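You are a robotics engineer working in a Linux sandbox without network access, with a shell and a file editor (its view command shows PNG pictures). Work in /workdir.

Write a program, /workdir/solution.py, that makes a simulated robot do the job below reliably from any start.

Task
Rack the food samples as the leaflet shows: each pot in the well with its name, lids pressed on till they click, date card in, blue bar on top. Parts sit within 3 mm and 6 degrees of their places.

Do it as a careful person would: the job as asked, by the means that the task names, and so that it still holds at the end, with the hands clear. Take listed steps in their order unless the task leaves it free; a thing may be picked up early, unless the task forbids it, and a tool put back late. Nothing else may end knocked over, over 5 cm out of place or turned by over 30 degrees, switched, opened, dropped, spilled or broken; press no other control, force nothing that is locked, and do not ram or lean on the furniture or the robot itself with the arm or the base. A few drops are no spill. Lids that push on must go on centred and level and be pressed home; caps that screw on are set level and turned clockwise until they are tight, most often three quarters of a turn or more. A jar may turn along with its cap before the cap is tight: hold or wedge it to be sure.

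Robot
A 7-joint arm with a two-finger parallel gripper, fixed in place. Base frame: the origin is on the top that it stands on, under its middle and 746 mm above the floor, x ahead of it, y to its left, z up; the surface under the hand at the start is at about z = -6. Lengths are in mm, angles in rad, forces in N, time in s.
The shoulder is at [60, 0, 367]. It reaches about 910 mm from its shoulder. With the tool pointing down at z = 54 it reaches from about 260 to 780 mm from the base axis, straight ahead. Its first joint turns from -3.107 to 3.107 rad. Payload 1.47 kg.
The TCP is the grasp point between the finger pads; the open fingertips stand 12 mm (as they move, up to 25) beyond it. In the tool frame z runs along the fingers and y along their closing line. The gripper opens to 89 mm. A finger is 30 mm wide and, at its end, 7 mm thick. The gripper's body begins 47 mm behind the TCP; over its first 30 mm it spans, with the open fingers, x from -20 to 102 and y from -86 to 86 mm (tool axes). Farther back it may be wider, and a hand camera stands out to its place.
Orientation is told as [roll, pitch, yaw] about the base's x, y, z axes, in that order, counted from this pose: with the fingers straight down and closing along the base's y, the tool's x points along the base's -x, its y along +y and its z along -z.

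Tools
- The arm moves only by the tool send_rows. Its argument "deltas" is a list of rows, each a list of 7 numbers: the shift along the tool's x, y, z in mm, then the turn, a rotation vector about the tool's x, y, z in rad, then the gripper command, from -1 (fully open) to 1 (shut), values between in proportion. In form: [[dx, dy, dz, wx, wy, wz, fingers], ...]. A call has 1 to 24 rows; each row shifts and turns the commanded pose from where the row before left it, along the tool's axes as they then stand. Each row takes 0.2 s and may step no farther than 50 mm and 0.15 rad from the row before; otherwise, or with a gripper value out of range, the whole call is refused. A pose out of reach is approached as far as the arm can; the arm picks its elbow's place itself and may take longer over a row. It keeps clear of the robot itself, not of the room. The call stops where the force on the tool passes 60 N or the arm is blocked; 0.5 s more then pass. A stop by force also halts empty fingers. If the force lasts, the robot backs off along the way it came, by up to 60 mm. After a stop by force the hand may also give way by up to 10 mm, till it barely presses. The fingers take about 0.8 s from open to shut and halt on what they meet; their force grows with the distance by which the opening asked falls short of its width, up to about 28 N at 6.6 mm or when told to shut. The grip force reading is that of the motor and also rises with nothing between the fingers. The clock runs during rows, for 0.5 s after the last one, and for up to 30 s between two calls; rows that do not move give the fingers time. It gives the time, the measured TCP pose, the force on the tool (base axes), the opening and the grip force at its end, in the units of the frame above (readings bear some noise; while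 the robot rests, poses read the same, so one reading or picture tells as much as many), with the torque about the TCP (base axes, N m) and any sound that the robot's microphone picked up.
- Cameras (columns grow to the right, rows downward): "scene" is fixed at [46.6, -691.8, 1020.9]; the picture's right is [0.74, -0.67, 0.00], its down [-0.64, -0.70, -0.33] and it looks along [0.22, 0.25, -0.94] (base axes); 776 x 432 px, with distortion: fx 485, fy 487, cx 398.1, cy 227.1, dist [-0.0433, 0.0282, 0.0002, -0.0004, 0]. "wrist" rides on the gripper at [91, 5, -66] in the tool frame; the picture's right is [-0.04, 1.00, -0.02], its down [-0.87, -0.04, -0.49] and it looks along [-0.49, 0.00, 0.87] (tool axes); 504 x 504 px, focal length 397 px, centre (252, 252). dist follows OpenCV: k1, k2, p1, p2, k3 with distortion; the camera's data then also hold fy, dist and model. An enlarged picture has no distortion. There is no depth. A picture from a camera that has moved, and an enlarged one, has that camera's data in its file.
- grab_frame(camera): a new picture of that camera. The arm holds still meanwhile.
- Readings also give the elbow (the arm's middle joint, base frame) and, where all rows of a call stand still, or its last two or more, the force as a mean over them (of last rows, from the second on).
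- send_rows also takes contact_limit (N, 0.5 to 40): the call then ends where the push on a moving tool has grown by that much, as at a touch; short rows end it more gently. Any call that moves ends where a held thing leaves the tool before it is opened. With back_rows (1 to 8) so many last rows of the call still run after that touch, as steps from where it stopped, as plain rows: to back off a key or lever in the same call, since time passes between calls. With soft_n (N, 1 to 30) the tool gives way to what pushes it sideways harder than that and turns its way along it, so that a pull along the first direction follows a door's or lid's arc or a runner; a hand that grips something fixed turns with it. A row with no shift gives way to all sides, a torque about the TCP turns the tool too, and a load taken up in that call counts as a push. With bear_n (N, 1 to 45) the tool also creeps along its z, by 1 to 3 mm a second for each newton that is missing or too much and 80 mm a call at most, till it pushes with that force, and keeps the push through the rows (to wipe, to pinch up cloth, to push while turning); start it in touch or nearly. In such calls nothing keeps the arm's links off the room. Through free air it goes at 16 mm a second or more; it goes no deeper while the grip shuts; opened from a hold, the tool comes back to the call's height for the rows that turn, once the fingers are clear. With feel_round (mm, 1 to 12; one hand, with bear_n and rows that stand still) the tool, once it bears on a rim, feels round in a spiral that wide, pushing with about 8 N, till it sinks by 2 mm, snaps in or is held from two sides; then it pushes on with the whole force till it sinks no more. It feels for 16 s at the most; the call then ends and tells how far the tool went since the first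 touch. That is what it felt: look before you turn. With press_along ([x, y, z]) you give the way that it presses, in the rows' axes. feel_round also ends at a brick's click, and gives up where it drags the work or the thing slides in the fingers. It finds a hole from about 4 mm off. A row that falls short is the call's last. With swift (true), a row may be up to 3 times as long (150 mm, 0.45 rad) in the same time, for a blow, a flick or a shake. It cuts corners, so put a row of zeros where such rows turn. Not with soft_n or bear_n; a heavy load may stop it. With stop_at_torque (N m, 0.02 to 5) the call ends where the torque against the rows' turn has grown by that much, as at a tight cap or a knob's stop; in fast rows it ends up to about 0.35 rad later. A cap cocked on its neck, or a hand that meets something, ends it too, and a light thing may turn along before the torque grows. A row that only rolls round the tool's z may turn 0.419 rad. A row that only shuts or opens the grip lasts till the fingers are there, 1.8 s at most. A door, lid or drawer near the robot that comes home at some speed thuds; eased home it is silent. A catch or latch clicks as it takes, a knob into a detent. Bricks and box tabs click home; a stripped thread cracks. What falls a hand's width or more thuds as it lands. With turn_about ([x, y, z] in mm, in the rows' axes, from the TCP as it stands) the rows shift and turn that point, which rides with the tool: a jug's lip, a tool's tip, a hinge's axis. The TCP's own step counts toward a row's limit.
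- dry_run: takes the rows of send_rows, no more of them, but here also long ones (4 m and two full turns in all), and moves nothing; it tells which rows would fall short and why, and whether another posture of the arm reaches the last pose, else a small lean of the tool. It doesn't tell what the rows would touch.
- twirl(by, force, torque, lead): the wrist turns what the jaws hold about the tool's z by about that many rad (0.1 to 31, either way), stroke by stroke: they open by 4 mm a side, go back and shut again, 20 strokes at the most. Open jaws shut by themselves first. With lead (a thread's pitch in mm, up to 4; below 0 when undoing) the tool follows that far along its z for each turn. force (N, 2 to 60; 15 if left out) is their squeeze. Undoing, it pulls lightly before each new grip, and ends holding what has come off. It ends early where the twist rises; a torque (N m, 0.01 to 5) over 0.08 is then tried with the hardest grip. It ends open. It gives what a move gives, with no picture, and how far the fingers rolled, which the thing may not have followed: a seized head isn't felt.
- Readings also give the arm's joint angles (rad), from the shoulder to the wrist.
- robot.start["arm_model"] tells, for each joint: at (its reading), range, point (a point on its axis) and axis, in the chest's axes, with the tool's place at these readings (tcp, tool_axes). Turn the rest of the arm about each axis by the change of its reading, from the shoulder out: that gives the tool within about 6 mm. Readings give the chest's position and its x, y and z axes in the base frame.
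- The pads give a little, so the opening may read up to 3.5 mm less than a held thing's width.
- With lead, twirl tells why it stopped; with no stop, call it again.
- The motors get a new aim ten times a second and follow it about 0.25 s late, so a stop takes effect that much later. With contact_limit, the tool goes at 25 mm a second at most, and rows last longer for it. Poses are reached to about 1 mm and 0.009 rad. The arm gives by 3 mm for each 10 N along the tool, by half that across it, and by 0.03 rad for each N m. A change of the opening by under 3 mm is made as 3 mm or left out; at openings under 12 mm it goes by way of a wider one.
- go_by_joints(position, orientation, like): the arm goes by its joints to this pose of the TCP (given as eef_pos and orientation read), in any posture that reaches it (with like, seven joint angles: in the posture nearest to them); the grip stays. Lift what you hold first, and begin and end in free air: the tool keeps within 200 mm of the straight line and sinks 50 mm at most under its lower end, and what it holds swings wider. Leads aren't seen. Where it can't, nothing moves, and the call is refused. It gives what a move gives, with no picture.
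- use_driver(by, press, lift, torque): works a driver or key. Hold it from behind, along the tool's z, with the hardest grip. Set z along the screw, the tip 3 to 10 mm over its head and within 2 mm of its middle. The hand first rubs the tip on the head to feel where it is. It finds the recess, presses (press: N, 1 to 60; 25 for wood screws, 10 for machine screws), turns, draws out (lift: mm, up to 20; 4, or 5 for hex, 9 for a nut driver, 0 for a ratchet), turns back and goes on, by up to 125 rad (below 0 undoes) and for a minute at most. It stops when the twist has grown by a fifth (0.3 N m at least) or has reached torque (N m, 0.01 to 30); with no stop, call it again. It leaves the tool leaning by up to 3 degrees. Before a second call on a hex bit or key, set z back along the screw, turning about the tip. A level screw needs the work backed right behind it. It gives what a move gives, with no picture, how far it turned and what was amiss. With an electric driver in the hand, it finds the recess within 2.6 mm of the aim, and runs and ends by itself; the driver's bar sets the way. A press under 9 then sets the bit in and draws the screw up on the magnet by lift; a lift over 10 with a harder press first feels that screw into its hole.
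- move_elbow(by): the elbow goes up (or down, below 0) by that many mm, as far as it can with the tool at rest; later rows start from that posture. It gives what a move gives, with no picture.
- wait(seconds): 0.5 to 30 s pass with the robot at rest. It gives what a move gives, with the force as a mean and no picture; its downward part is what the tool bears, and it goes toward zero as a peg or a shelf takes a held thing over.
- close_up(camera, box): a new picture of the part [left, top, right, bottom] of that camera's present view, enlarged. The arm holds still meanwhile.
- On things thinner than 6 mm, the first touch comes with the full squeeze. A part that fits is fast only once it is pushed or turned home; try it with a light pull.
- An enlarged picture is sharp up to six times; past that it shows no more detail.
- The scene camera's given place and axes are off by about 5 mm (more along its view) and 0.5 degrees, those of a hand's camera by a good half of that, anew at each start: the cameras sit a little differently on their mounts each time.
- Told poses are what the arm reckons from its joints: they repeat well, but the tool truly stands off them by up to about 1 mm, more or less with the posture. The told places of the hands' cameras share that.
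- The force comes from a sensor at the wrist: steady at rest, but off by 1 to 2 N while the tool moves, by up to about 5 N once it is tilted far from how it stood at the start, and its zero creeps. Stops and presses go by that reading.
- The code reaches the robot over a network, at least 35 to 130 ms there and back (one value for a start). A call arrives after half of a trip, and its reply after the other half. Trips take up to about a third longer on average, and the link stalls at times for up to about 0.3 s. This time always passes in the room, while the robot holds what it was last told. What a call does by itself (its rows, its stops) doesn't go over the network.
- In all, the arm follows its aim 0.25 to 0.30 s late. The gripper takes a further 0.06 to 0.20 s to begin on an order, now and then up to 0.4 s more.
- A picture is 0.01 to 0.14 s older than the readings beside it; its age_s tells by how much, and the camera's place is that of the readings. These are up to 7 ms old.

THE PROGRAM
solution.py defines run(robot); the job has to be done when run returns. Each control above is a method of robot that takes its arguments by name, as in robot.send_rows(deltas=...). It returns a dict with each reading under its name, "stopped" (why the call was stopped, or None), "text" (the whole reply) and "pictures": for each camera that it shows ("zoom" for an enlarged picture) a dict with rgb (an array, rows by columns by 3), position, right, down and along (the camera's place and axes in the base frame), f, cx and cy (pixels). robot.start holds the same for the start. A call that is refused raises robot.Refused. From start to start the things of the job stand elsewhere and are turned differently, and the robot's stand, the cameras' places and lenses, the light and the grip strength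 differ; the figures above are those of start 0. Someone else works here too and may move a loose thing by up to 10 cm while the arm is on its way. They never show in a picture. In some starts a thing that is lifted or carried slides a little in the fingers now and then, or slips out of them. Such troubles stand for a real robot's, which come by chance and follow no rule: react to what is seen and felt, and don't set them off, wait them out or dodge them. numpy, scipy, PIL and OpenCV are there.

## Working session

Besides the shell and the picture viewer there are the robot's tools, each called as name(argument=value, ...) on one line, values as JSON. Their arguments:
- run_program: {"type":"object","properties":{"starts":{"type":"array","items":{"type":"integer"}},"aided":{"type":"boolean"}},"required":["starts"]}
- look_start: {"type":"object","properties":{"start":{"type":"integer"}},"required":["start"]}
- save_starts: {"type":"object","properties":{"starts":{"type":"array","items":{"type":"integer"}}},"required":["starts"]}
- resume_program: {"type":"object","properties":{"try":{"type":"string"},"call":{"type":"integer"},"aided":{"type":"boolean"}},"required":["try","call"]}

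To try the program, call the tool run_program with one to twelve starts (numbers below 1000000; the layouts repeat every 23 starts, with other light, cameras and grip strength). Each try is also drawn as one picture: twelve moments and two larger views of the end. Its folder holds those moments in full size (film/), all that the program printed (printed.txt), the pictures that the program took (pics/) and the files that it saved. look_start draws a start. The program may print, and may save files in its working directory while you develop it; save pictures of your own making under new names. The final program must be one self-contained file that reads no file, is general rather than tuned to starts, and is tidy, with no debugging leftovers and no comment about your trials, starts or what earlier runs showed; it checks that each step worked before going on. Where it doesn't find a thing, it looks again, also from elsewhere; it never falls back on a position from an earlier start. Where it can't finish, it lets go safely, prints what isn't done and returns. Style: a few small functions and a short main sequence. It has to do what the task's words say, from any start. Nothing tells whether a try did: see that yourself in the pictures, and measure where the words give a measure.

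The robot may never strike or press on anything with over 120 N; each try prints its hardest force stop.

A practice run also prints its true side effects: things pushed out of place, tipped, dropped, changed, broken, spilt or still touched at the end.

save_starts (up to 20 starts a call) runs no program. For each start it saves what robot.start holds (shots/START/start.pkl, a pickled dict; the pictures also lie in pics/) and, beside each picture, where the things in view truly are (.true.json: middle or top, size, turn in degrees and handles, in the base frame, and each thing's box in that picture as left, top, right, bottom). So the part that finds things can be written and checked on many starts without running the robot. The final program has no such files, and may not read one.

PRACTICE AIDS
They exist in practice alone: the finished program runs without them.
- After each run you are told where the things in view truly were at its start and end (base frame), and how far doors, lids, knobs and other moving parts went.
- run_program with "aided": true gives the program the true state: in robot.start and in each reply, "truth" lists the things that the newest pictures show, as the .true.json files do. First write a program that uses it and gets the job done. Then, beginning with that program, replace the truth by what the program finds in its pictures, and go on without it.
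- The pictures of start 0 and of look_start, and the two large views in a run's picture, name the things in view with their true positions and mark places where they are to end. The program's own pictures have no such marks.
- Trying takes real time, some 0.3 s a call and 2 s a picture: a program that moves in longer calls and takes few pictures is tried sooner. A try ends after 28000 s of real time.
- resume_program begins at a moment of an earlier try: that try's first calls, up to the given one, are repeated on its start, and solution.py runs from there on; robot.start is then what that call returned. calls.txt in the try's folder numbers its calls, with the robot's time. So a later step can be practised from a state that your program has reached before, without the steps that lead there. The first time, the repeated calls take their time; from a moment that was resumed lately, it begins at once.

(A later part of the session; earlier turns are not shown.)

```bash
cd /workdir/dev && cat src/b_camera.py src/c_things.py
```

```text
# ---------------------------------------------------------------- pictures

PLAN_STEP = 2.0


def fingertip(opening):
    """How far the fingertips stand beyond the TCP; they swing on links of 55 mm."""
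    return np.sqrt(55.0 ** 2 - (opening / 2 - 9) ** 2) - 30


def ramp(value, low, high):
    return np.clip((value - low) / (high - low), 0, 1)


class View:
    """A picture of the hand camera. mount corrects its told place (mm) and axes (mrad)."""

    def __init__(self, picture, tool_axes, opening, mount, white):
        self.picture, self.tool_axes = picture, tool_axes
        self.rgb = np.float32(picture["rgb"] / white)
        self.remount(mount)
        self.clear = self.beside_fingers(opening)

    def remount(self, mount):
        told = np.stack([self.picture[key] for key in ("right", "down", "along")], 1)
        self.eye = self.picture["position"] + self.tool_axes @ mount[:3]
        self.axes = told @ Rotation.from_rotvec(mount[3:] / 1000).as_matrix()

    def beside_fingers(self, opening):
        mask = np.ones(self.rgb.shape[:2], np.uint8)
        for side in (-1, 1):
            corners = [(x, side * (opening / 2 + y), fingertip(opening) - back) for x in (-18, 18)
                       for y, back in ((-2, -3), (10, -3), (-2, 55), (40, 55))]
            pixels = self.project(self.picture["tcp"] + corners @ self.tool_axes.T)
            cv2.fillConvexPoly(mask, cv2.convexHull(pixels.astype(np.int32)), 0)
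        return mask

    def project(self, points):
        local = (points - self.eye) @ self.axes
        middle = np.array([self.picture["cx"], self.picture["cy"]]) - 0.5
        return middle + self.picture["f"] * local[..., :2] / np.maximum(local[..., 2:], 1.0)

    def read(self, pixels):
        """The colours at a table of pixels, and which of them are in plain sight."""
        pixels = np.clip(pixels, -9, 9999).astype(np.float32)
        return (cv2.remap(self.rgb, pixels, None, cv2.INTER_LINEAR, borderMode=cv2.BORDER_REPLICATE),
                cv2.remap(self.clear, pixels, None, cv2.INTER_NEAREST) > 0)

    def colours(self, points):
        rgb, seen = self.read(self.project(points).reshape(-1, points.shape[-2], 2))
        return rgb.reshape(points.shape), seen.reshape(points.shape[:-1])

    def plan(self, height):
        """The picture laid onto the level plane at this height: points, colours, what is in sight."""
        far = (height - self.eye[2]) / min(self.axes[2, 2], -0.3)
        line = np.arange(-0.7 * far - 40, 0.7 * far + 40, PLAN_STEP)
        x, y, _ = self.eye + far * self.axes[:, 2]
        points = np.stack(np.meshgrid(x + line, y + line, height), -1)[:, :, 0]
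        return (points, *self.colours(points))

    def edges(self, outline, reach, contrast):
        """Looks across an outline for the picture's edges: their pixels, normals and which were found."""
        points, along, outward = outline
        pixels = self.project(points)
        normal = (self.project(points + along) - pixels)[:, ::-1] * [1, -1]
        normal /= np.linalg.norm(normal, axis=1, keepdims=True) + 1e-9
        normal[np.sum((self.project(points + outward) - pixels) * normal, 1) < 0] *= -1
        scale = self.picture["f"] / np.median(np.linalg.norm(points - self.eye, axis=1))
        steps = np.arange(-1, 1.001, 0.25 / max(reach * scale, 2)) * max(reach * scale, 2)
        line = pixels[:, None] + steps[:, None] * normal[:, None]
        aside = normal[:, None, ::-1] * [1, -1]
        inner, outer = (np.mean([self.read(line + side * normal[:, None] + k * aside)[0] for k in (-1, 0, 1)], 0)
                        for side in (-1, 1))
        strength = ndimage.gaussian_filter1d(contrast(inner, outer), 2, axis=1, mode="nearest")
        best = np.argmax(strength * (1 - 0.3 * (steps / steps[0]) ** 2), 1)
        rows = np.arange(len(best))
        seen = self.read(line)[1].all(1)
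        found = seen & (strength[rows, best] > 1) & (best > 0) & (best < len(steps) - 1)
        return line[rows, best], normal, found, seen


def tones(rgb):
    """Hue in degrees, saturation and brightness."""
    hsv = cv2.cvtColor(np.float32(rgb).reshape(-1, 1, 3), cv2.COLOR_RGB2HSV).reshape(np.shape(rgb))
    return np.moveaxis(hsv, -1, 0)


def tint(hue, saturation):
    """A colour as a point of the colour wheel."""
    return saturation * np.exp(1j * np.radians(hue))


def any_step(inner, outer):
    return np.linalg.norm(np.log((outer + 15) / (inner + 15)), axis=-1) / 0.06


def dark_inside(inner, outer):
    return np.log((outer.mean(-1) + 60) / (inner.mean(-1) + 60)) / 0.04


def light_inside(inner, outer):
    return dark_inside(outer, inner)


def pale_inside(inner, outer):
    return (tones(outer + 10)[1] - tones(inner + 10)[1]) / 0.05


def tinted(*weights):
    """A contrast for things whose red, green and blue stand out from the ground with these weights."""
    return lambda inner, outer: np.log((inner + 25) / (outer + 25)) @ weights


def circle(middle, radius, angles=np.linspace(0, 2 * np.pi, 36, endpoint=False)):
    """A level circle as an outline: points, directions along it and directions outward."""
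    return np.stack([middle + radius * way(angles), way(angles + np.pi / 2), way(angles)])


def stroke(start, end, outward, count=10):
    start, end = np.array(start, float), np.array(end, float)
    points = start + np.linspace(0.08, 0.92, count)[:, None] * (end - start)
    return np.stack(np.broadcast_arrays(points, (end - start) / np.linalg.norm(end - start), outward))


def oblong(middle, a, b, counts=(12, 3)):
    """The outline of a rectangle with the half sides a and b (vectors)."""
    middle, a, b = np.array(middle, float), np.array(a, float), np.array(b, float)
    return np.hstack([stroke(middle + v - u, middle + v + u, v / np.linalg.norm(v), n)
                      for u, w, n in ((a, b, counts[0]), (b, a, counts[1])) for v in (w, -w)])


def fit(views, model, guess, leeway, reaches):
    """Moves a model's numbers till its outlines lie on the pictures' edges.

    model(numbers, view) gives (outline, contrast) pairs; reaches are the search widths of the rounds.
    Gives the numbers and the share of the visible outline that matches.
    """
    guess = numbers = np.array(guess, float)
    for reach in reaches:
        marks = [[view.edges(outline, reach, contrast) for outline, contrast in model(numbers, view)] for view in views]

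        def misses(values):
            return np.concatenate([[]] + [np.sum((view.project(outline[0]) - pixels) * normal, 1)[found]
                                          for view, parts in zip(views, marks)
                                          for (outline, _), (pixels, normal, found, _) in zip(model(values, view), parts)])

        def costs(values):
            miss, width = misses(values), max(0.6, reach / 3)
            return np.r_[np.sign(miss) * np.sqrt(np.log1p((miss / width) ** 2)), (values - guess) / leeway]

        numbers = least_squares(costs, numbers, x_scale=leeway, max_nfev=15, ftol=1e-4).x
    visible = sum(part[3].sum() for parts in marks for part in parts)
    return numbers, np.sum(np.abs(misses(numbers)) < 1.5) / max(visible, 20)



# ---------------------------------------------------------------- the things
# Shapes are given for a rack whose wells are 58 mm apart; all parts share the rack's scale.
# A thing's own frame has its origin under its middle; x runs along the rack and the card, and across the bar.

FOODS = ("stew", "rice", "peas", "beetroot", "custard")
ROUND = ("pot", "lid")
WELL_PITCH, WELL_RADIUS, BLOCK_TOP = 58.0, 20.7, 34.0
SLOT = np.array([0.0, 45.0, 36.0])
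WELLS = np.array([[WELL_PITCH * i, 0.0, BLOCK_TOP] for i in range(-2, 3)])
STRIPS = WELLS + [0.0, -38.5, -26.5]
LEAFLET_LEAN = 0.505

# Boxes with rounded corners: x, y, half length, half width, corner radius, bottom, top.
HOLDER = (0, 45, 36.4, 9, 0, 5.8, 36)
SOLIDS = {
    "pot": [(0, 0, 0, 0, 21, 0, 56)],
    "lid": [(0, 0, 0, 0, 24.4, 0, 13.5)],
    "card": [(0, 0, 28, 1.5, 0, 0, 110)],
    "stand": [(0, 0, 40, 22, 0, 0, 24)],
    "bar": [(0, 0, 16, 170, 0, 0, 9), (0, 0, 0, 0, 12, 0, 31)],
    "rack": [(0, -2, 172, 60, 0, 0, 6), (0, 0, 147, 30, 0, 0, 34), HOLDER,
             (-158, 0, 0, 0, 7, 0, 89), (158, 0, 0, 0, 7, 0, 89)],
    "leaflet": [(0, 0, 210, 4, 0, 0, 297)],
    "wall": [(0, 710, 2000, 500, 0, -500, 2000)],
    "robot": [(-3, 48, 138, 173, 0, 68, 100), (0, 0, 0, 0, 105, -20, 100), (60, 0, 0, 0, 70, 100, 430),
              (-110, 180, 0, 0, 40, 100, 1200)],
}
# How a thing is held: its width, the height of the grip on it, and how far the fingertips reach below that.
GRIPS = {"pot": (42.0, 49.5, 19.0), "lid": (48.7, 8.0, 5.5), "card": (3.0, 94.0, 18.0), "bar": (24.0, 21.0, 8.5)}
# How far it may slide down between the fingers and still be held.
HANGS = {"pot": 25.0, "lid": 11.0, "card": 32.0, "bar": 18.0}


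@dataclass(eq=False)
class Thing:
    name: str
    foot: np.ndarray
    yaw: float = 0.0
    scale: float = 1.0
    pitch: float = 0.0
    roll: float = 0.0
    fallen: bool = False
    contents: list = field(default_factory=list)

    @property
    def kind(self):
        return "pot" if self.name in FOODS else self.name

    @property
    def has_sides(self):
        return self.kind not in ROUND or self.pitch != 0

    @property
    def axes(self):
        return turn(self.yaw, self.pitch, self.roll)

    @property
    def middle(self):
        return self.at(SOLIDS[self.kind][0][6] / 2 * UP)

    def at(self, points):
        return self.foot + self.scale * np.asarray(points) @ self.axes.T

    def local(self, points):
        return (points - self.foot) @ self.axes / self.scale

    def outline(self, *parts):
        outline = np.hstack(parts)
        return np.stack([self.at(outline[0]), *(outline[1:] @ self.axes.T)])

    def nudged(self, change):
        """A copy that is moved along its own x, y, z and turned by yaw, pitch and roll."""
        yaw, pitch, roll = np.add([self.yaw, self.pitch, self.roll], change[3:])
        return Thing(self.name, self.foot + turn(self.yaw) @ change[:3], yaw, self.scale, pitch, roll)

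    def contents_at(self, place):
        """Where its contents are if it stands at that place."""
        return [replace(part, foot=place.at(self.local(part.foot)), yaw=part.yaw + place.yaw - self.yaw)
                for part in self.contents]

    def settle(self, place):
        for part, moved in zip(self.contents + [self], self.contents_at(place) + [place]):
            part.foot, part.yaw, part.pitch = moved.foot, moved.yaw, QUARTER * round(moved.pitch / QUARTER)

    def distance(self, points):
        """How far the points are from the thing; below zero inside it."""
        boxes, local = np.array(SOLIDS[self.kind]), self.local(points)[..., None, :]
        off = np.abs(local[..., :2] - boxes[:, :2]) - boxes[:, 2:4]
        beside = beyond(off[..., 0], off[..., 1]) - boxes[:, 4]
        over = np.maximum(boxes[:, 5] - local[..., 2], local[..., 2] - boxes[:, 6])
        return self.scale * beyond(beside, over).min(-1)


def card_in(stand, rack):
    """The card in its stand, its print toward the rack's front."""
    return Thing("card", stand.at([0, 0, 3.85]), nearest_turn(stand.yaw, rack.yaw), stand.scale)


def beyond(a, b):
    return np.hypot(np.maximum(a, 0), np.maximum(b, 0)) + np.minimum(np.maximum(a, b), 0)


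def box_outline(eye, box):
    """The silhouette of a box as seen from the eye."""
    x, y, length, width, _, bottom, top = box
    middle, half = np.array([x, y, (top + bottom) / 2]), np.array([length, width, (top - bottom) / 2])
    faces = np.vstack([np.eye(3), -np.eye(3)])
    shown = faces @ (eye - middle) > np.abs(faces) @ half
    strokes = []
    for front, back in product(faces[shown], faces[~shown]):
        edge, along = middle + (front + back) * half, np.cross(front, back) * half
        if along.any():
            strokes.append(stroke(edge - along, edge + along, front + back, 3 + int(np.abs(along).max() / 4)))
    return np.hstack(strokes)


def drum_outline(eye, heights, radii):
    """The silhouette of a round thing: its flanks, and the far side of an end that is in sight or else its near side."""
    facing, half = np.arctan2(eye[1], eye[0]), np.arccos(min(radii[0] / np.hypot(*eye[:2]), 1))
    spread = np.linspace(-0.95, 0.95, 20)
    near, far = facing + half * spread[1:-1], facing + np.pi + (np.pi - half) * spread
    parts = [circle(heights[0] * UP, radii[0], far if eye[2] < heights[0] else near),
             circle(heights[-1] * UP, radii[-1], far if eye[2] > heights[-1] else near)]
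    for side in way(facing + np.array([-half, half])):
        low, high = (radii[i] * side + heights[i] * UP for i in (0, 1))
        parts.append(stroke(low, high, side, int(heights[1] / 4)))
    return np.hstack(parts if half > 0.3 else parts[1:2])


BLOCK_EDGES = oblong([0, 0, BLOCK_TOP], [146.8, 0, 0], [0, 30, 0], (40, 12))
PLATE_EDGES = oblong([0, -1.5, 5.8], [172, 0, 0], [0, 59.6, 0], (30, 14))
STRIP_EDGES = np.hstack([oblong(strip, [26.5, 0, 0], [0, 3.3, 0], (3, 3)) for strip in STRIPS])
SLOT_EDGES = oblong(SLOT, [29, 0, 0], [0, 2.3, 0], (12, 3))
WELL_EDGES = np.hstack([circle(well, WELL_RADIUS) for well in WELLS])
LEAFLET_EDGES = oblong([0, 0, 150], [210, 0, 0], [0, 0, 148], (12, 10))
FOOD_EDGE = circle(40.3 * UP, 18.3)
RED, BLUE = tinted(10, -10, 0), tinted(-10, 0, 10)


def outlines(thing, view):
    """The edges that a thing shows in a view, in its own frame, each with its kind of contrast."""
    eye = thing.local(view.eye)
    if thing.kind == "rack":
        return [(WELL_EDGES, dark_inside), (SLOT_EDGES, dark_inside), (BLOCK_EDGES, any_step),
                (box_outline(eye, HOLDER), BLUE), (STRIP_EDGES, dark_inside), (PLATE_EDGES, any_step)]
    if thing.kind == "pot":
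        food = FOOD_EDGE[:, FOOD_EDGE[2] @ eye * np.sign(eye[2] - 40) < 10]
        return [(drum_outline(eye, (1, 42, 55.8), (19.6, 19.6, 20.3)), any_step), (food, any_step)]
    if thing.kind == "lid":
        return [(drum_outline(eye, (0, 13.2), (24.2, 23.8)), RED)]
    if thing.kind == "leaflet":
        return [(LEAFLET_EDGES, any_step)]
    box = box_outline(eye, SOLIDS[thing.kind][0])
    if thing.kind == "bar":
        return [(box, BLUE), (drum_outline(eye, (9, 30.5), (12, 11.6)), any_step)]
    if thing.kind == "stand":
        card = box_outline(eye, (0, 0, 28, 1.5, 0, 24, 114))
        return [(box[:, in_sight(thing.at(box[0]), view, [card_in(thing, thing)])], any_step), (card, pale_inside)]
    return [(box, light_inside)]


def in_sight(points, view, others):
    """Which points no other thing hides from the camera."""
    rays = points + np.geomspace(0.025, 0.7, 30)[:, None, None] * (view.eye - points)
    return np.all([np.ones(len(points))] + [other.distance(rays).min(0) > 1 for other in others], 0)


def refine(thing, views, leeway, reaches=(6, 4, 2, 1.2), hiding=()):
    """Fits a thing to the pictures, within a leeway for its x, y, z, yaw, pitch and roll."""
    shapes = {view: [(shape[:, seen], contrast) for shape, contrast in outlines(thing, view)
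                     if (seen := in_sight(thing.at(shape[0]), view, hiding)).any()] for view in views}
    free = np.eye(6)[np.nonzero(leeway)]

    def model(values, view):
        moved = thing.nudged(values @ free)
        return [(moved.outline(shape), contrast) for shape, contrast in shapes[view]]

    values, match = fit(views, model, np.zeros(len(free)), free @ leeway, reaches)
    return thing.nudged(values @ free), match


def best_fit(thing, views, leeway, reaches, hiding):
    """Fits a thing that rests on its foot. The card may lean either way, and it misleads the first guess at its stand."""
    leans = (-0.055, 0.0, 0.055) if thing.kind in ("card", "stand") else (0.0,)
    offsets = (-16, -8, 0, 8, 16) if thing.kind == "stand" else (0,)
    return max((refine(thing.nudged([0, offset + 12 * lean, 0, 0, 0, lean]), views, (*leeway, 0, leans[-1] / 2), reaches, hiding)
                for offset, lean in product(offsets, leans)), key=lambda pair: pair[1])


def held_lid(lid, view):
    """Fits a lid between the fingers, against which its flanks show well."""
    view.clear[:] = 1
    return refine(lid, [view], (2, 0.7, 4, 0, 0, 0), (4, 2, 1))[0]


def held_card(card, view):
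    """Fits the card between the fingers. It is seen edge on: the two corners of that edge tell its slide and swing."""
    card = refine(card, [view], (0, 1, 0, 0, 0, 0.02), (3, 2, 1))[0]
    slides = np.mgrid[-9:9:0.2, 0:1, -34:3:0.2].reshape(3, -1).T
    score = -(slides[:, 0] / (2 - 0.12 * slides[:, 2])) ** 2
    for height, outward, share in ((0, -1.5, 1.0), (110, 0.4, 0.3)):
        corner = slides * [share, 0, 1] + np.array([[[27.8, y, height]] for y in (-0.6, 0, 0.6)])
        score += light_inside(*(view.colours(card.at(corner + side * outward * UP))[0].mean(0) for side in (-1, 1)))
    slide = slides[np.argmax(score)]
    card = replace(card, foot=card.at(slide), pitch=card.pitch - 0.7 * slide[0] / 110)
    return refine(card, [view], (0, 1, 0, 0, 0, 0.02), (2, 1))[0]


def calibrate(views, rack):
    """Fits the rack and the camera's mount together to views from several sides."""
    def model(values, view):
        view.remount(values[5:])
        moved = Thing("rack", values[:3], *values[3:5])
        return [(moved.outline(shape), contrast) for shape, contrast in outlines(moved, view)]

    leeway, values = [20, 20, 20, 0.1, 0.1, 3, 3, 3, 5, 5, 5], [*rack.foot, rack.yaw, rack.scale]
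    values, _ = fit(views, lambda *case: model(*case)[:1], values + [0] * 6, leeway, (14, 10, 6))
    values, match = fit(views, lambda *case: model(*case)[:3], [*values[:5]] + [0] * 6, leeway, (6, 4, 3, 1.5, 1.5))
    return Thing("rack", values[:3], *values[3:5]), values[5:], match
```

```bash
cd /workdir/dev && cat src/d_find.py src/f_bench.py
```

```text
# ---------------------------------------------------------------- finding things

# What a thing shows from above: the outline of its top, and the turns to try it in.
TOPS = {
    "pot": (FOOD_EDGE, [0.0]),
    "lid": (circle(13.2 * UP, 24.3), [0.0]),
    "stand": (oblong([0, 0, 24], [40, 0, 0], [0, 22, 0], (20, 12)), np.arange(0, np.pi, 0.13)),
    "bar": (oblong([0, 0, 9], [0, 170, 0], [16, 0, 0], (30, 12)), np.arange(0, np.pi, 0.05)),
    "rack": (PLATE_EDGES, np.arange(0, np.pi, 0.025)),
}
CARD_FACE = oblong([0, 0, 72], [22, 0, 0], [0, 0, 20], (6, 6))[0]
# The look of that top and its spread: hue, saturation, mottling, and brightness and redness against the table.
LOOKS = {
    "stew": ((24, 0.82, 0.45, -0.35, 0.15), (5, 0.12, 0.10, 0.25, 0.05)),
    "rice": ((43, 0.20, 0.12, 0.10, -0.07), (10, 0.07, 0.05, 0.25, 0.10)),
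    "peas": ((95, 0.82, 0.35, -0.50, -0.15), (10, 0.18, 0.15, 0.35, 0.05)),
    "beetroot": ((-25, 0.78, 0.45, -0.55, 0.15), (12, 0.20, 0.25, 0.30, 0.05)),
    "custard": ((48, 0.90, 0.04, 0.38, 0.05), (5, 0.12, 0.05, 0.20, 0.15)),
    "lid": ((4, 0.90, 0.02, 0.33, 0.15), (8, 0.15, 0.06, 0.35, 0.05)),
    "stand": ((34, 0.72, 0.10, 0.00, 0.10), (9, 0.15, 0.40, 0.35, 0.15)),
    "bar": ((215, 0.88, 0.05, 0.25, -0.15), (8, 0.15, 0.20, 0.50, 0.05)),
    "rack": ((0, 0.05, 0.30, 0.00, -0.10), (999, 0.15, 0.50, 0.80, 0.15)),
}
# The hue and saturation that a round thing shows from the side.
SIDES = {"stew": (24, 0.32), "rice": (80, 0.06), "peas": (103, 0.41), "beetroot": (-18, 0.32), "custard": (50, 0.58),
         "lid": (4, 0.85)}
# What the score of a sighting and the match of the whole outline have to add up to.
SURE = 1.15


def mean_over(image, seen, kernel):
    """The mean of the visible part under a kernel, and the share that is visible."""
    kernel, seen = np.float32(kernel) / np.sum(kernel), np.float32(seen)
    share = cv2.filter2D(seen, -1, kernel, borderType=cv2.BORDER_CONSTANT)
    total = cv2.filter2D(np.float32(image) * seen, -1, kernel, borderType=cv2.BORDER_CONSTANT)
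    return total / np.maximum(share, 1e-3), share


def ring(inner, outer):
    line = np.arange(-(outer // PLAN_STEP), outer // PLAN_STEP + 1) * PLAN_STEP
    radius = np.hypot(*np.meshgrid(line, line))
    return (radius >= inner) & (radius <= outer)


def peaks(score, least):
    """Places of the local maxima, best first."""
    places = np.argwhere((score > least) & (score == ndimage.maximum_filter(score, 15)))
    return sorted(map(tuple, places), key=lambda place: -score[place])[:80]


def spot_rack(view):
    """Looks for five dark wells in a row, with the blue card holder behind them."""
    points, rgb, seen = view.plan(BLOCK_TOP - 6)
    light = np.log(rgb.min(-1) + 20)
    inside, share = mean_over(light, seen, ring(0, 15))
    hollow = (mean_over(light, seen, ring(23, 28))[0] - inside) * (share > 0.9)
    best, rack = 0.25, None
    for first, last in combinations(peaks(hollow, 0.25), 2):
        span = points[last] - points[first]
        scale = np.linalg.norm(span) / (4 * WELL_PITCH)
        row = hollow[tuple(np.linspace(first, last, 9).round().astype(int).T)]
        score = min(row[::2].min(), row[::2].min() - row[1::2].max())
        if not 0.8 < scale < 1.2 or score < best:
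            continue
        for yaw in np.arctan2(span[1], span[0]) + np.array([0, np.pi]):
            guess = Thing("rack", points[first] + span / 2 - BLOCK_TOP * scale * UP, yaw, scale)
            red, _, blue = view.colours(guess.at(SLOT_EDGES[0]))[0].mean(0)
            if blue > 1.5 * red:
                best, rack = score, guess
    return rack


def spot_leaflet(views, rack):
    """Tries the white sheet in all places behind the rack."""
    grid = np.mgrid[-300:301:15, 60:380:10, -0.5:0.51:0.06].reshape(3, -1).T
    feet, axes_ = rack.at(grid * [1, 1, 0]), turn(rack.yaw + grid[:, 2], 0.0, -LEAFLET_LEAN)
    inner, outer = (feet[:, None] + rack.scale * (LEAFLET_EDGES[0] + off * LEAFLET_EDGES[2]) @ axes_.swapaxes(1, 2)
                    for off in (-11, 11))
    score = np.zeros(len(grid))
    for view in views:
        (paper, seen), (ground, seen_too) = view.colours(inner), view.colours(outer)
        score += np.sum((ramp(tones(ground)[1], 0.1, 0.25) - ramp(tones(paper)[1], 0.1, 0.25)) * (seen & seen_too), 1)
    best = np.argmax(score)
    leaflet = Thing("leaflet", feet[best], rack.yaw + grid[best, 2], rack.scale, roll=-LEAFLET_LEAN)
    return refine(leaflet, views, (10, 10, 0, 0.05, 0, 0.02), (12, 8, 4))[0]


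def outline_scores(rgb, seen, outline, yaws):
    """How well a level outline fits the edges of a plan at each place, and in which turn."""
    light = np.log(rgb + 15)
    slope = np.sum((cv2.Sobel(light, -1, 1, 0) + 1j * cv2.Sobel(light, -1, 0, 1)) ** 2, -1)
    slope *= ndimage.binary_erosion(seen) / (np.abs(slope) + 0.15)
    half = int(np.linalg.norm(outline[0, :, :2], axis=1).max() / PLAN_STEP) + 1
    slope = np.pad(np.dstack([slope.real, slope.imag]).astype(np.float32), [(half, half), (half, half), (0, 0)])
    scores = []
    for yaw in yaws:
        points, _, outward = outline @ turn(yaw).T
        columns, rows = np.round(points[:, :2].T / PLAN_STEP).astype(int) + half
        kernel = np.zeros((2 * half + 1, 2 * half + 1, 2), np.float32)
        np.add.at(kernel, (rows, columns), way(2 * np.arctan2(outward[:, 1], outward[:, 0]))[:, :2] / len(rows))
        scores.append(cv2.matchTemplate(slope, kernel, cv2.TM_CCORR))
    return np.max(scores, 0), np.take(yaws, np.argmax(scores, 0))


def unlikeness(view, thing):
    """How far the colours at a thing's place are from those that it should have."""
    points, _, outward = TOPS[thing.kind][0]
    inside = view.colours(thing.at(np.vstack([points - depth * outward for depth in (4, 7, 11)])))[0] + 1
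    table = np.median(view.colours(thing.at(points + 14 * outward))[0], 0) + 1
    colour = inside.mean(0) if thing.kind == "pot" else np.median(inside, 0)
    hue, saturation, value = tones(colour)
    usual, spread = np.array(LOOKS[thing.name])
    redness = np.clip(np.log(colour[0] / colour[1] * table[1] / table[0]), -0.15, 0.15)
    off = [hue, saturation, inside.mean(1).std() / inside.mean(), np.log(value / table.max()), redness] - usual
    off[0] = (off[0] + 180) % 360 - 180
    paper = tones(np.median(view.colours(thing.at(CARD_FACE))[0], 0))[1] if thing.kind == "stand" else 0.0
    return np.sum((off / spread) ** 2) + (max(paper - 0.18, 0) / 0.05) ** 2


def upright_sightings(view, rack, kind):
    """Things of this kind that seem to stand on the table in this view: score, thing and the outline of its top."""
    outline, yaws = TOPS[kind]
    top = rack.scale * outline[0, 0, 2]
    points, rgb, seen = view.plan(rack.foot[2] + top)
    scores, turns = outline_scores(rgb, seen, outline * rack.scale, yaws)
    for place, name in product(peaks(scores, 0.36), FOODS if kind == "pot" else [kind]):
        thing = Thing(name, points[place] - top * UP, nearest_turn(turns[place], rack.yaw), rack.scale)
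        yield scores[place] - 0.03 * unlikeness(view, thing), thing, thing.at(outline[0])


def lying_sightings(view, rack, kind, earlier):
    """The same for round things that have fallen on their sides since some earlier views.

    The even colour of the food tells a pot's lower end.
    """
    radius, _, height = np.array(SOLIDS[kind][0][4:]) * [0.96, 1, 1]
    outline = oblong([0, 0, 0], [height / 2, 0, 0], [0, radius, 0], (int(height / 3), 10))
    points, rgb, seen = view.plan(rack.foot[2] + rack.scale * radius)
    scores, turns = outline_scores(rgb, seen, outline * rack.scale, np.arange(0, np.pi, 0.13))
    for place, name, flip in product(peaks(scores, 0.3), FOODS if kind == "pot" else [kind], (0, np.pi)):
        yaw = turns[place] + flip
        thing = Thing(name, points[place] - rack.scale * height / 2 * way(yaw), yaw, rack.scale, QUARTER)
        angles = np.arctan2(*thing.local(view.eye)[1::-1]) + np.linspace(-0.7, 0.7, 9)
        bands = thing.at([circle(share * height * UP, radius, angles)[0] for share in (0.16, 0.34)])
        low, high = np.median(view.colours(bands)[0], 1)
        off = np.hypot(abs(tint(*tones(low)[:2]) - tint(*SIDES[name])) / 0.07, any_step(low, high) / 2)
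        if off < 4 and has_changed(bands[0], low, earlier):
            yield scores[place] - 0.03 * off ** 2, thing, points[place] + outline[0] @ turn(yaw).T


def has_changed(points, colour, earlier):
    """Whether these points had another colour in all the earlier views that show them."""
    steps = [any_step(np.median(rgb, 0), colour) for rgb, seen in (view.colours(points) for view in earlier) if seen.all()]
    return min(steps, default=0) > 3


def sightings(view, rack, kind, others, earlier):
    """The likely sightings that are in plain sight and on no known thing, each with its score."""
    lying = lying_sightings(view, rack, kind, earlier) if earlier and kind in ROUND else []
    for score, thing, top in (*upright_sightings(view, rack, kind), *lying):
        if (score > 0.28 and view.colours(top)[1].mean() > (0.7 if kind in ("bar", "rack") else 0.5)
                and all(other.distance(np.linspace(top.mean(0), view.eye, 80)).min() > 4 for other in others)):
            yield score, thing


def best_first(pair):
    return -pair[0]


def spot(views, rack, kind, others, expected=(), earlier=()):
    """The things of a kind in these views, surest first; others are known things, which may hide them."""
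    pairs = [(0.73, thing) for thing in expected]
    pairs += [pair for view in views for pair in sightings(view, rack, kind, others, earlier)]
    guesses, found, things = [], [], []
    for score, guess in sorted(pairs, key=best_first):
        if all(other.name != guess.name or np.linalg.norm(other.at(SLOT) - guess.at(SLOT)) > 8 for other in guesses):
            hiding = others + (rack.contents_at(guess) + [guess]) * (kind == "rack")
            thing, match = best_fit(guess, views, (8, 8, 0, 0.15 * guess.has_sides), (10, 6, 3, 1.5), hiding)
            thing.score = (round(float(score), 2), round(float(match), 2))  # DEV
            guesses.append(guess)
            found.append((score + match, thing))
    for score, thing in sorted(found, key=best_first):
        if score > SURE and all(other.distance(thing.foot) > 10 for other in things):
            things.append(thing)
    return things


def is_hollow(view, lid):
    """Whether a lid shows its shaded inner wall, and so lies upside down."""
    inner, rim = (view.colours(lid.at(circle(13.2 * UP, radius)[0]))[0].sum(1) for radius in (18.5, 22.8))
    L("  -> hollow", _f(np.percentile(inner / rim, [10, 25, 50]), 2))  # DEV
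    return np.percentile(inner / rim, 25) < 0.66


def white_of(view, rack):
    """The colour cast, from the rack's white block."""
    between = (WELLS[:-1] + WELLS[1:]) / 2 + np.array([[[0, y, 0]] for y in (-22, -15, 15, 22)])
    white = np.median(view.colours(rack.at(between))[0], (0, 1))
    return white / white.mean()


def read_strips(views, rack, white):
    """The food that each well is for, by the colour strip at its name."""
    view = min(views, key=lambda view: max(rack.local(view.eye)[1], -30) - 99 * view.colours(rack.at(STRIPS))[1].sum())
    points = STRIPS[:, None] + np.linspace(-20, 20, 9)[:, None] * [1, 0, 0]
    hue, saturation, _ = tones(np.median(view.colours(rack.at(points))[0], 1) / white)
    usual = np.array([LOOKS[food][0] for food in FOODS])
    apart = tint(hue, saturation)[:, None] - tint(*usual.T[:2])
    return [FOODS[i] for i in linear_sum_assignment(np.abs(apart) ** 2)[1]]


# ---------------------------------------------------------------- the robot at its table


class Bench:
    """The arm, its camera, and what is known of the things on the table."""

    def __init__(self, robot):
        self.arm, self.mount, self.white = Arm(robot), np.zeros(6), 1.0
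        self.things, self.rack, self.earlier = [Thing("robot", np.zeros(3))], None, []
        self.held = self.load = self.grasp = None
        camera = robot.start["pictures"]["wrist"]
        self.eye, self.gaze = np.array([camera["position"] - self.arm.at, camera["along"]]) @ self.arm.axes

    def named(self, *names):
        return [thing for thing in self.things if thing.name in names]

    def besides(self, thing):
        return [other for other in self.things if other is not thing]

    def look(self):
        self.arm.rest()
        picture = self.arm.robot.grab_frame(camera="wrist")["pictures"]["wrist"]
        return View(dict(picture, tcp=self.arm.at), self.arm.axes, self.arm.reply["opening"], self.mount, self.white)

    def sight(self, point, distance, heading, pitch):
        """The pose that puts a point in the middle of the picture."""
        pose = np.r_[point, heading, pitch]
        return shifted(pose, -axes(pose) @ (self.eye + distance * self.gaze))

    def look_down(self, point, height):
        """A view of a point from as straight above as is easy for the arm."""
        radius, angle = np.clip(bearing(point), [230, -2.3], [800, 1.8])
        aside = radius - np.clip(radius, 440, 700)
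        pitch = np.arctan2(-self.gaze[0], self.gaze[2]) + np.arctan2(aside, height)
        if self.arm.at[2] < 300:
            self.go(self.perch(self.arm.at))
        self.swing(self.sight(SHOULDER * [1, 1, 0] + radius * way(angle), np.hypot(height, aside), angle, pitch))
        return self.look()

    def go(self, goal):
        """Moves to a pose clear of all things; close to the robot's plate it goes straight out and in."""
        stops, width = [self.arm.pose, goal], self.arm.reply["opening"]
        if self.load and self.load.kind == "bar":
            stops[1:1] = [way_out(pose, self.things, width, self.load) for pose in stops]
        elif np.linalg.norm((goal - stops[0])[:2]) > 40:
            if self.load and self.load.kind in ROUND:
                poses = low_carry(*stops, self.things, self.load, self.rack.foot[2])
                return self.arm.move(route(poses, self.things, width, self.load), 48.0)
            stops[1:1] = [shifted(pose, (260 - bearing(pose)[0]) * way(bearing(pose)[1]))
                          for pose in stops if bearing(pose)[0] < 220]
        self.arm.move(np.vstack([route(leg, self.things, width, self.load) for leg in map(sweep, stops, stops[1:])]), 48.0)

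    def swing(self, goal):
        """Goes to a high pose by the joints, through a nearer one if the wall is in the way."""
        path = sweep(self.arm.pose, drawn_in(goal, self.things))
        inner = drawn_in(path, self.things)
        apart = np.linalg.norm(inner - path, axis=1)
        if apart.max() > 20:
            self.arm.unwind(inner[np.argmax(apart)])
        self.arm.unwind(path[-1])

    def perch(self, near):
        """An easy pose above all things."""
        angle = np.clip(bearing(near)[1], -2.0, 1.7)
        return drawn_in(np.r_[SHOULDER + 510 * way(angle) - 22 * UP, angle, 0.0], self.things)

    def ease_elbow(self, toward):
        """Puts the arm into its plain posture, if it is high up or its elbow has drifted aside."""
        if self.arm.at[2] < 300 and abs(self.arm.reply["joint angles"][2]) > 0.9:
            self.go(self.perch(self.arm.at))
        if self.arm.at[2] > 300:
            self.swing(self.perch(toward))


def find_rack(bench):
    """Finds and measures the rack, and reads which food each well is for."""
    bench.arm.move(shifted(bench.arm.pose, (350 - bench.arm.at[2]) * UP))
    start = bearing(bench.arm.pose)[1]
    for angle in sorted(np.arange(-2.0, 1.9, 0.4), key=lambda angle: abs(angle - 0.7 * start)):
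        rack = spot_rack(bench.look_down(SHOULDER + 440 * way(angle), 700))
        if rack is None:
            continue
        middle = rack.at(WELLS[2])
        views = [bench.look_down(middle, 650), bench.look_down(middle, 450)]
        for twist in (-2.1, -0.7, 0.7, 2.1):
            bench.swing(bench.sight(middle, 300, bearing(middle)[1] + twist, 0.0))
            views.append(bench.look())
        rack, mount, match = calibrate(views, rack)
        if match > 0.85:
            bench.rack, bench.mount, bench.white = rack, mount, white_of(views[1], rack)
            bench.things.append(rack)
            return read_strips(views, rack, bench.white)
    raise Trouble("the rack was not found")


def overview(bench, shift=0.0):
    """Views from above all round the rack."""
    places = [(0, -150), (-330, -130), (-330, 130), (0, 170), (300, 130), (300, -150)]
    return [bench.look_down(bench.rack.at([x * (1 + shift), y * (1 + shift), 0]), 600) for x, y in places]


def survey(bench):
    """Notes where the loose things are, and the leaflet with the wall behind it."""
    wanted = [*FOODS, *["lid"] * 5, "stand", "bar"]
    for shift in (0.0, 0.5, -0.4):
        views = overview(bench, shift)
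        bench.earlier += views
        if not bench.named("leaflet"):
            leaflet = spot_leaflet(views, bench.rack)
            bench.things += [leaflet, Thing("wall", leaflet.foot, leaflet.yaw)]
        for kind in ("lid", "bar", "pot", "stand"):
            for thing in spot(views, bench.rack, kind, bench.things):
                if thing.name in wanted:
                    wanted.remove(thing.name)
                    bench.things.append(thing)
        if not wanted:
            bench.things.append(card_in(*bench.named("stand"), bench.rack))
            return
    raise Trouble("not found: " + ", ".join(wanted))


def candidates(bench, thing, views, close=False):
    """Where the views seem to show a thing, surest first. From close by its last place is tried, from afar its side."""
    others = bench.besides(thing)
    fixed = [other for other in others if other.kind in ("robot", "rack", "leaflet", thing.kind)]
    return [found for found in spot(views, bench.rack, thing.kind, fixed, [thing] * close, bench.earlier * (not close))
            if found.name == thing.name and (not found.pitch or room_at(found.middle, others) > 9)]


def recognise(bench, thing, views, close=False):
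    """Measures a thing wherever the views show it, the card by its stand."""
    if thing.kind == "card":
        stand, = bench.named("stand")
        seen = recognise(bench, stand, views, close)
        thing.settle(card_in(stand, bench.rack))
        return seen
    found = candidates(bench, thing, views, close)
    if found:
        thing.settle(found[0])
    return bool(found)


def search(bench, thing):
    """Looks for a thing from above its last place, then all round. Gives the views that show it."""
    views = [bench.look_down(thing.foot, 450)]
    if recognise(bench, thing, views) and not thing.pitch:
        return views
    for shift in (0.0, 0.5):
        views += overview(bench, shift)
        if recognise(bench, thing, views):
            if thing.pitch:
                views = [bench.look_down(guess.middle, 380) for guess in candidates(bench, thing, views)[:3]]
            if not thing.pitch or recognise(bench, thing, views):
                return views
    raise Trouble(f"the {thing.name} was not found")


def follow_rack(bench, views):
    """Follows small shifts of the rack, which stands loose on the table. Gives how well it matches the views."""
    hiding = bench.things + [in_room(load, bench.arm.pose) for load in [bench.load] if load]
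    found, match = refine(bench.rack, views, (3, 3, 0, 0.02, 0, 0), hiding=hiding)
    if match > 0.75:
        bench.rack.settle(found)
    return match
```

```bash
cd /workdir/dev && cat src/e_plan.py; cat t26.py; cat lib.py
```

```text
# ---------------------------------------------------------------- choosing poses and ways
# A load is a thing in the hand's frame: origin at the TCP, x toward the camera, z against the fingers.

HEADINGS = np.linspace(-np.pi, np.pi, 24, endpoint=False)
PITCHES = np.arange(-8, 12) / 10
BARRED = 1000.0
HOVER = 70.0


def hand_frame(pose):
    return turn(pose[..., 3], -pose[..., 4])


def in_room(load, pose):
    return Thing(load.name, pose[:3] + hand_frame(pose) @ load.foot, pose[3] + load.yaw, load.scale, load.pitch - pose[4])


def in_hand(thing, pose):
    return Thing(thing.name, (thing.foot - pose[:3]) @ hand_frame(pose), wrap(thing.yaw - pose[3]), thing.scale,
                 thing.pitch + pose[4])


def grip_on(thing, pitch):
    """The load that a thing makes when the fingers take it with this pitch against its own axis."""
    width, height, depth = thing.scale * np.array(GRIPS[thing.kind])
    corner = 0.0
    if thing.kind in ("lid", "bar"):
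        corner = np.clip(-30 * pitch, -9, 9)
        depth = (depth - (15 - abs(corner)) * abs(np.sin(pitch))) / np.cos(pitch)
    else:
        depth *= 0.4 if thing.pitch else max(np.cos(pitch) ** 2, 0.4)
    foot = [corner, 0, depth - fingertip(width)] - height * turn(0.0, pitch)[:, 2]
    return Thing(thing.name, foot, 0.0, thing.scale, pitch)


def poses_for(load, foot, yaws, lean=0.0):
    """The poses that hold a load with its foot at a point and with this lean, one for each yaw."""
    poses = np.stack(np.broadcast_arrays(*foot.T, yaws - load.yaw, load.pitch - lean), -1)
    return shifted(poses, -hand_frame(poses) @ load.foot)


def resting(load, place, yaws, lean):
    """The poses at which a round load rests on a place of the table, upright or on its side."""
    radius, _, height = load.scale * np.array(SOLIDS[load.kind][0][4:])
    return poses_for(load, place + radius * abs(np.sin(lean)) * UP - height / 2 * np.sin(lean) * way(yaws), yaws, lean)


def grasps_of(thing, load, flip):
    """The poses that take a thing as this load; a thing that is not round from above, from one of its two sides."""
    yaws = np.array([thing.yaw + np.pi * flip]) if thing.has_sides else HEADINGS
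    return poses_for(load, thing.foot, yaws, thing.pitch * (-1) ** flip)


def balls(width, load):
    """Balls (x, y, z, radius) that cover the hand and its load."""
    y, tip = width / 2, -fingertip(width)
    side = [(x, y + 4, tip + 4, 4) for x in (-12, 0, 12)] + [(x, y + 7, tip + 22, 7) for x in (-9, 9)]
    side += [(0, y + 15, tip + 45, 16), (0, y + 24, 66, 20), (0, 25, 105, 38), (0, 10, 160, 55), (0, 0, 230, 65),
             (84, 30, 70, 22), (84, 8, 70, 22), (60, 10, 115, 40)]
    parts = [side, np.multiply(side, [1, -1, 1, 1])]
    if load:
        _, _, length, breadth, corner, bottom, top = SOLIDS[load.kind][0]
        lines = [np.linspace(-half, half, 3 + int(half / 8)) for half in (length + 0.8 * corner, breadth + 0.8 * corner)]
        parts.append(load.at(list(product(*lines, (bottom - HANGS[load.kind], bottom, top)))) @ np.eye(3, 4))
    return np.vstack(parts)


def clearance(poses, things, width, load=None):
    """The least gap between the hand and the things, for each pose."""
    cover = balls(width, load)
    middles = poses[..., None, :3] + cover[:, :3] @ hand_frame(poses).swapaxes(-1, -2)
    return np.min([(thing.distance(middles) - cover[:, 3]).min(-1) for thing in things], 0)


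def strain(poses):
    """How awkward poses are for the arm."""
    reach, twist = stretch(poses), np.abs(spin(poses))
    radius, angle = bearing(wrist(poses))
    askew = np.abs(wrap(angle - bearing(poses)[1]))
    barred = (reach < WRIST_NEAR) | (reach > WRIST_FAR) | (twist > MAX_SPIN) | (radius < 190)
    return (BARRED * barred + 6 * ramp(reach, 250, WRIST_NEAR) ** 2 + 4 * ramp(reach, 625, WRIST_FAR)
            + 3 * ramp(radius, 290, 190) + 8 * ramp(angle, 1.85, 2.2) + 12 * ramp(askew, 0.35, 0.8)
            + 2 * (twist / MAX_SPIN) ** 3)


def effort(poses, things, width):
    """The cost of working at poses: strain, and crowding there and on the way in."""
    steps = np.stack([backed(poses, distance) for distance in (0, HOVER / 2, HOVER)])
    gap = clearance(steps, things, width).min(0)
    return strain(steps).max(0) + 5 * ramp(gap, 25, 0) ** 2 + 20 * ramp(gap, 2, -4) + BARRED * (gap < -4)


def easiest(poses, things, width):
    costs = effort(poses, things, width)
    return costs.min(), poses[np.argmin(costs)]


def jaws_for(thing, spare):
    return thing.scale * GRIPS[thing.kind][0] + 2 * spare


def plan_grasp(thing, seat, things, caution=1):
    """The best load and pose to take a thing with, and its pose at the seat: None if it needs a new grip first."""
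    options = []
    for pitch, flip in product(PITCHES, (0, 1)):
        load = grip_on(thing, pitch + thing.pitch * (-1) ** flip)
        taking, grasp = easiest(grasps_of(thing, load, flip), things, jaws_for(thing, 11))
        pose = poses_for(load, seat.foot, seat.yaw + np.pi * flip)
        options.append((taking, effort(pose, things, jaws_for(thing, 5)) + 25 * abs(pitch), load, grasp, pose))
    detour = 0 if thing.pitch else min(option[1] for option in options) + (4 if thing.kind in ROUND else BARRED)
    options += [(taking, detour + 3 * abs(grasp[4]), load, grasp, None) for taking, _, load, grasp, _ in options]
    taking, seating, load, grasp, pose = min(options, key=lambda option: caution * option[0] + option[1])
    if taking + seating >= BARRED:
        raise Trouble(f"no way to take the {thing.name}")
    return load, grasp, pose


def room_at(points, things):
    return np.min([thing.distance(points) for thing in things], 0)


def free_spot(near, holds, things):
    """A roomy place and a heading that suit all these (load, lean) pairs; it lies between things on the table."""
    feet = [near] + [thing.foot for thing in things]
    places = np.vstack([np.linspace(a, b, 9)[1:-1] for a, b in combinations(feet, 2)])
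    places[:, 2] = near[2]
    radius, pitch = bearing(places)[0], np.mean([load.pitch - lean for load, lean in holds])
    costs = (((radius - 490 - 160 * pitch) / 90) ** 2 + BARRED * (np.abs(radius - 480) > 190)
             + 25 * np.maximum((90 - room_at(places, things)) / 60, 0) ** 4 + np.linalg.norm(places - near, axis=1) / 70)
    options = []
    for _ in range(25):
        place = places[np.argmin(costs)]
        efforts = sum(effort(resting(load, place, HEADINGS, lean), things, jaws_for(load, 8)) for load, lean in holds)
        options.append((costs.min() + efforts.min(), place, HEADINGS[np.argmin(efforts)]))
        costs += BARRED * (np.linalg.norm(places - place, axis=1) < 30)
    return min(options, key=lambda option: option[0])[1:]


def lane(start, goal, things):
    """Points on the table from start to goal: round the things where that is not far, and wide of the tall ones."""
    lines = [np.arange(min(ends) - 165, max(ends) + 165, 10.0) for ends in zip(start[:2], goal[:2])]
    points = np.vstack([[*goal[:2], start[2]], start, list(product(*lines, start[2:]))])
    radius = bearing(points)[0]
    toll = 1 + 60 * ramp(radius, 300, 100) + 5 * ramp(radius, 680, 900)
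    for height, berth, weight in ((5, 45, 4), (50, 50, 8), (85, 70, 16), (280, 165, 600)):
        toll += weight * ramp(room_at(points + height * UP, things), berth, 15)
    tree = cKDTree(points)
    links = tree.sparse_distance_matrix(tree, 23.0, output_type="coo_matrix")
    links.data *= toll[links.row] + toll[links.col]
    onward, path = dijkstra(links, indices=0, return_predecessors=True)[1], [1]
    while path[-1]:
        path.append(onward[path[-1]])
    return points[path]


def lengths(steps):
    return np.r_[0, np.cumsum(steps)]


def low_carry(start, goal, things, load, table):
    """Poses that carry a round thing low over the table, where a fall does the least harm."""
    first, last = in_room(load, start), in_room(load, goal)
    feet = lane(np.r_[first.foot[:2], table], last.foot, things)
    gone = lengths(np.linalg.norm(np.diff(feet, axis=0), axis=1))
    slopes = [end.foot[2] - 1.5 * np.maximum(apart - 45, 0) for end, apart in ((first, gone), (last, gone[-1] - gone))]
    feet[:, 2] = np.maximum(np.max(slopes, 0), table + HANGS[load.kind] + 10)
    twists = [spin(pose) + bearing(pose)[1] - bearing(end.foot)[1] for pose, end in ((start, first), (goal, last))]
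    twist, lean = (np.interp(gone, gone[[0, -1]], ends) for ends in (twists, (first.pitch, last.pitch)))
    return poses_for(load, feet, bearing(feet)[1] + twist, lean)


def drawn_in(poses, things):
    """The poses, moved toward the base where the hand would come near the wall."""
    walls = [thing for thing in things if thing.name == "wall"]
    for _ in walls * 3:
        short = np.maximum(25 - clearance(poses, walls, FULL_OPEN), 0)
        poses = shifted(poses, -short[..., None] * way(bearing(poses)[1]))
    return poses


def way_out(pose, things, width, load):
    """The nearest pose at this height from which a load can rise past the robot's plate, which overhangs the table."""
    distances = np.arange(0.0, 200.0, 10.0)
    poses = shifted(pose, distances[:, None, None] * way(HEADINGS))
    over = np.min([clearance(shifted(poses, lift * UP), things[:1], width, load) for lift in (25, 50, 75)], 0)
    beside = np.minimum.accumulate(clearance(poses, things, width, load))
    costs = distances[:, None] + 30 * np.maximum(18 - over, 0) + 30 * np.maximum(min(beside[0, 0], 12) - beside, 0)
    return poses.reshape(-1, 5)[np.argmin(costs + strain(poses))]


def route(poses, things, width, load):
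    """Evenly spaced poses along these, raised wherever the hand or its load would come near a thing."""
    stride, margin = (20.0, 10.0) if load else (38.0, 35.0)
    steps = np.diff(poses, axis=0)
    gone = lengths(np.maximum(np.linalg.norm(steps[:, :3], axis=1), 280 * np.hypot(*steps[:, 3:].T)))
    lifts, index = np.arange(0.0, 300.0, 10.0), np.arange(2 + int(gone[-1] / stride))
    path = np.stack([np.interp(index * gone[-1] / index[-1], gone, column) for column in poses.T], 1)
    path = drawn_in(path, things)
    if not load and len(path) > 4:
        path[:, 2] = np.maximum(path[:, 2], 130)
    gaps = clearance(shifted(path[:, None], lifts[:, None] * UP), things, width, load)
    wanted = np.minimum(gaps[0, 0] + 0.25 * stride * index, gaps[-1, 0] + 0.25 * stride * index[::-1])
    wanted = np.minimum(np.minimum(wanted, margin), gaps.max(1)) - 0.5
    need = lifts[np.argmax(gaps >= wanted[:, None], 1)]
    path[:, 2] += np.max(need - stride * np.maximum(np.abs(index - index[:, None]) - 1, 0), 1)
    beyond_reach = np.minimum(np.maximum(stretch(path) - 632, 0), 10 * np.minimum(index, index[::-1]))
    path[:, :3] -= beyond_reach[:, None] * way(bearing(path)[1])
    return np.vstack([path, poses[-1]])
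from lib import *
def one(run):
    out=[]; first=None
    for i,v in enumerate(looks(run)):
        if v.load and v.load.kind=='card' and v.p['tag']=='line_up':
            first=first or v.load
            t=in_room(first,v.p['pose']); tr,u=true_of(v,t)
            f=held_card(t,v)
            R=turn(v.p['pose'][3]); rk=[x for x in v.p['truth'] if 'rack' in x['name']][0]
            bias=v.rack.at([0,-1.5,44.4])-rk['centre']
            out.append((run,i,(t.middle-u['centre']-bias)@R,(f.middle-u['centre']-bias)@R,np.degrees([f.pitch,f.roll]),u['tilt']))
    return out
R=sum(pmap(one,sum([surveys(p) for p in sys.argv[1].split(',')],[])),[])
E0=np.array([r[2] for r in R]);E=np.array([r[3] for r in R])
ok=np.abs(E0[:,2])<2.5
print(len(R),'before',E0[ok].mean(0),E0[ok].std(0),'after',E[ok].mean(0),E[ok].std(0))
for r,o in zip(R,ok):
    if np.abs(r[3]).max()>1.8 or not o or r[0]=='025_start8': print(r[0],r[1],r[2].round(1),r[3].round(1),r[4].round(1),r[5])
import glob, pickle, time, sys, os
exec(''.join(open(f).read() for f in sorted(glob.glob('/workdir/dev/src/*.py'))))
np.set_printoptions(suppress=True, precision=2, linewidth=200)
def mkview(p, mount=np.zeros(6), white=1.0):
    v = View(dict(p, tcp=p['at']), p['axes'], p['opening'], mount, white); v.tag = p.get('tag'); return v
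def datasets(pat='01[01]_*'):
    for f in sorted(glob.glob(f'/workdir/runs/{pat}/views.pkl')):
        yield (f.split('/')[-2],) + pickle.load(open(f, 'rb'))
def calibrated():
    cal=pickle.load(open('/workdir/dev/cal.pkl','rb'))
    for name,pics,known in datasets():
        foot,yaw,s,m=cal[name]; rack=Thing('rack',foot,yaw,s); w=white_of(mkview(pics[1],m),rack)
        yield name,[mkview(p,m,w) for p in pics],known,rack
ROBOT=Thing('robot',np.zeros(3))
def overlay(v,things,W=200,out=330,gain=1.3):
    c=v.project(things[0].at([0,0,SOLIDS[things[0].kind][0][6]/2])); k=out/W
    im=cv2.warpAffine(np.clip(v.rgb*gain,0,255).astype(np.uint8),np.c_[np.eye(2)*k,out/2-k*c],(out,out),flags=cv2.INTER_CUBIC)
    for t,col in zip(things,[(0,255,255),(255,0,255),(255,255,0)]):
        for sh,_ in outlines(t,v):
            for p in (v.project(t.outline(sh)[0])-c)*k+out/2: cv2.circle(im,tuple(np.clip(p*4,-9999,9999).round().astype(int).tolist()),4,col,-1,cv2.LINE_AA,2)
    return im
def sheet(ims,cols=5):
    ims=list(ims)
    while len(ims)%cols: ims.append(ims[0]*0)
    cv2.imwrite('/workdir/dev/m.png',np.vstack([np.hstack(ims[i:i+cols]) for i in range(0,len(ims),cols)])[...,::-1])
def looks(run):
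    out=[]
    for p in pickle.load(open(f'/workdir/runs/{run}/looks.pkl','rb')):
        p['rgb']=cv2.imdecode(p['png'],1); v=mkview(p,p['mount'],p['white']); v.p=p
        v.things=[Thing(**t) for t in p['things']]; v.load=p['load'] and Thing(**p['load']); v.rack=next((t for t in v.things if t.name=='rack'),None); out.append(v)
    return out
def true_of(v,t):
    key={'card':'date'}.get(t.name,t.name); h=max(b[6] for b in SOLIDS[t.kind])/2
    u=min((u for u in v.p['truth'] if key in u['name']),key=lambda u:np.linalg.norm(t.at([0,0,h])-u['centre']))
    return Thing(t.name,np.array(u['centre'])-h*t.scale*UP,t.yaw,t.scale),u
def draw(v,things,hid=(),k=2,gain=1.4):
    im=cv2.resize(np.clip(v.rgb*gain,0,255).astype(np.uint8),None,fx=k,fy=k,interpolation=cv2.INTER_CUBIC)
    for t,col in zip(things,[(0,255,255),(255,0,255),(255,255,0)]):
        for sh,_ in outlines(t,v):
            P=t.at(sh[0]); P=P[in_sight(P,v,hid)]
            for p in (v.project(P)+.5)*k-.5: cv2.circle(im,tuple(np.clip(p*4,-9999,9999).round().astype(int).tolist()),7,col,-1,cv2.LINE_AA,2)
    return im
def surveys(pat='*'):
    """names of all recorded surveys"""
    return [f.split('/')[-2] for f in sorted(glob.glob(f'/workdir/runs/{pat}/looks.pkl'))]
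def survey_of(run):
    L=looks(run); i=([i for i,v in enumerate(L) if len(v.things)>14]+[len(L)])[0]
    T={}
    for v in L[:i]:
        for u in v.p['truth']: T[(u['name'],*u['centre'])]=u
    V=[v for v in L[:i] if v.rack][:6]
    return V,V[0].rack,list(T.values())
def off(t,T):
    return min((np.linalg.norm(t.foot[:2]-u['centre'][:2]) for u in T if {'card':'date'}.get(t.name,t.name) in u['name']),default=999)
def pmap(f,xs):
    import multiprocessing as mp
    cv2.setNumThreads(1)
    with mp.get_context('fork').Pool(os.cpu_count()) as p: return p.map(f,xs,1)
```

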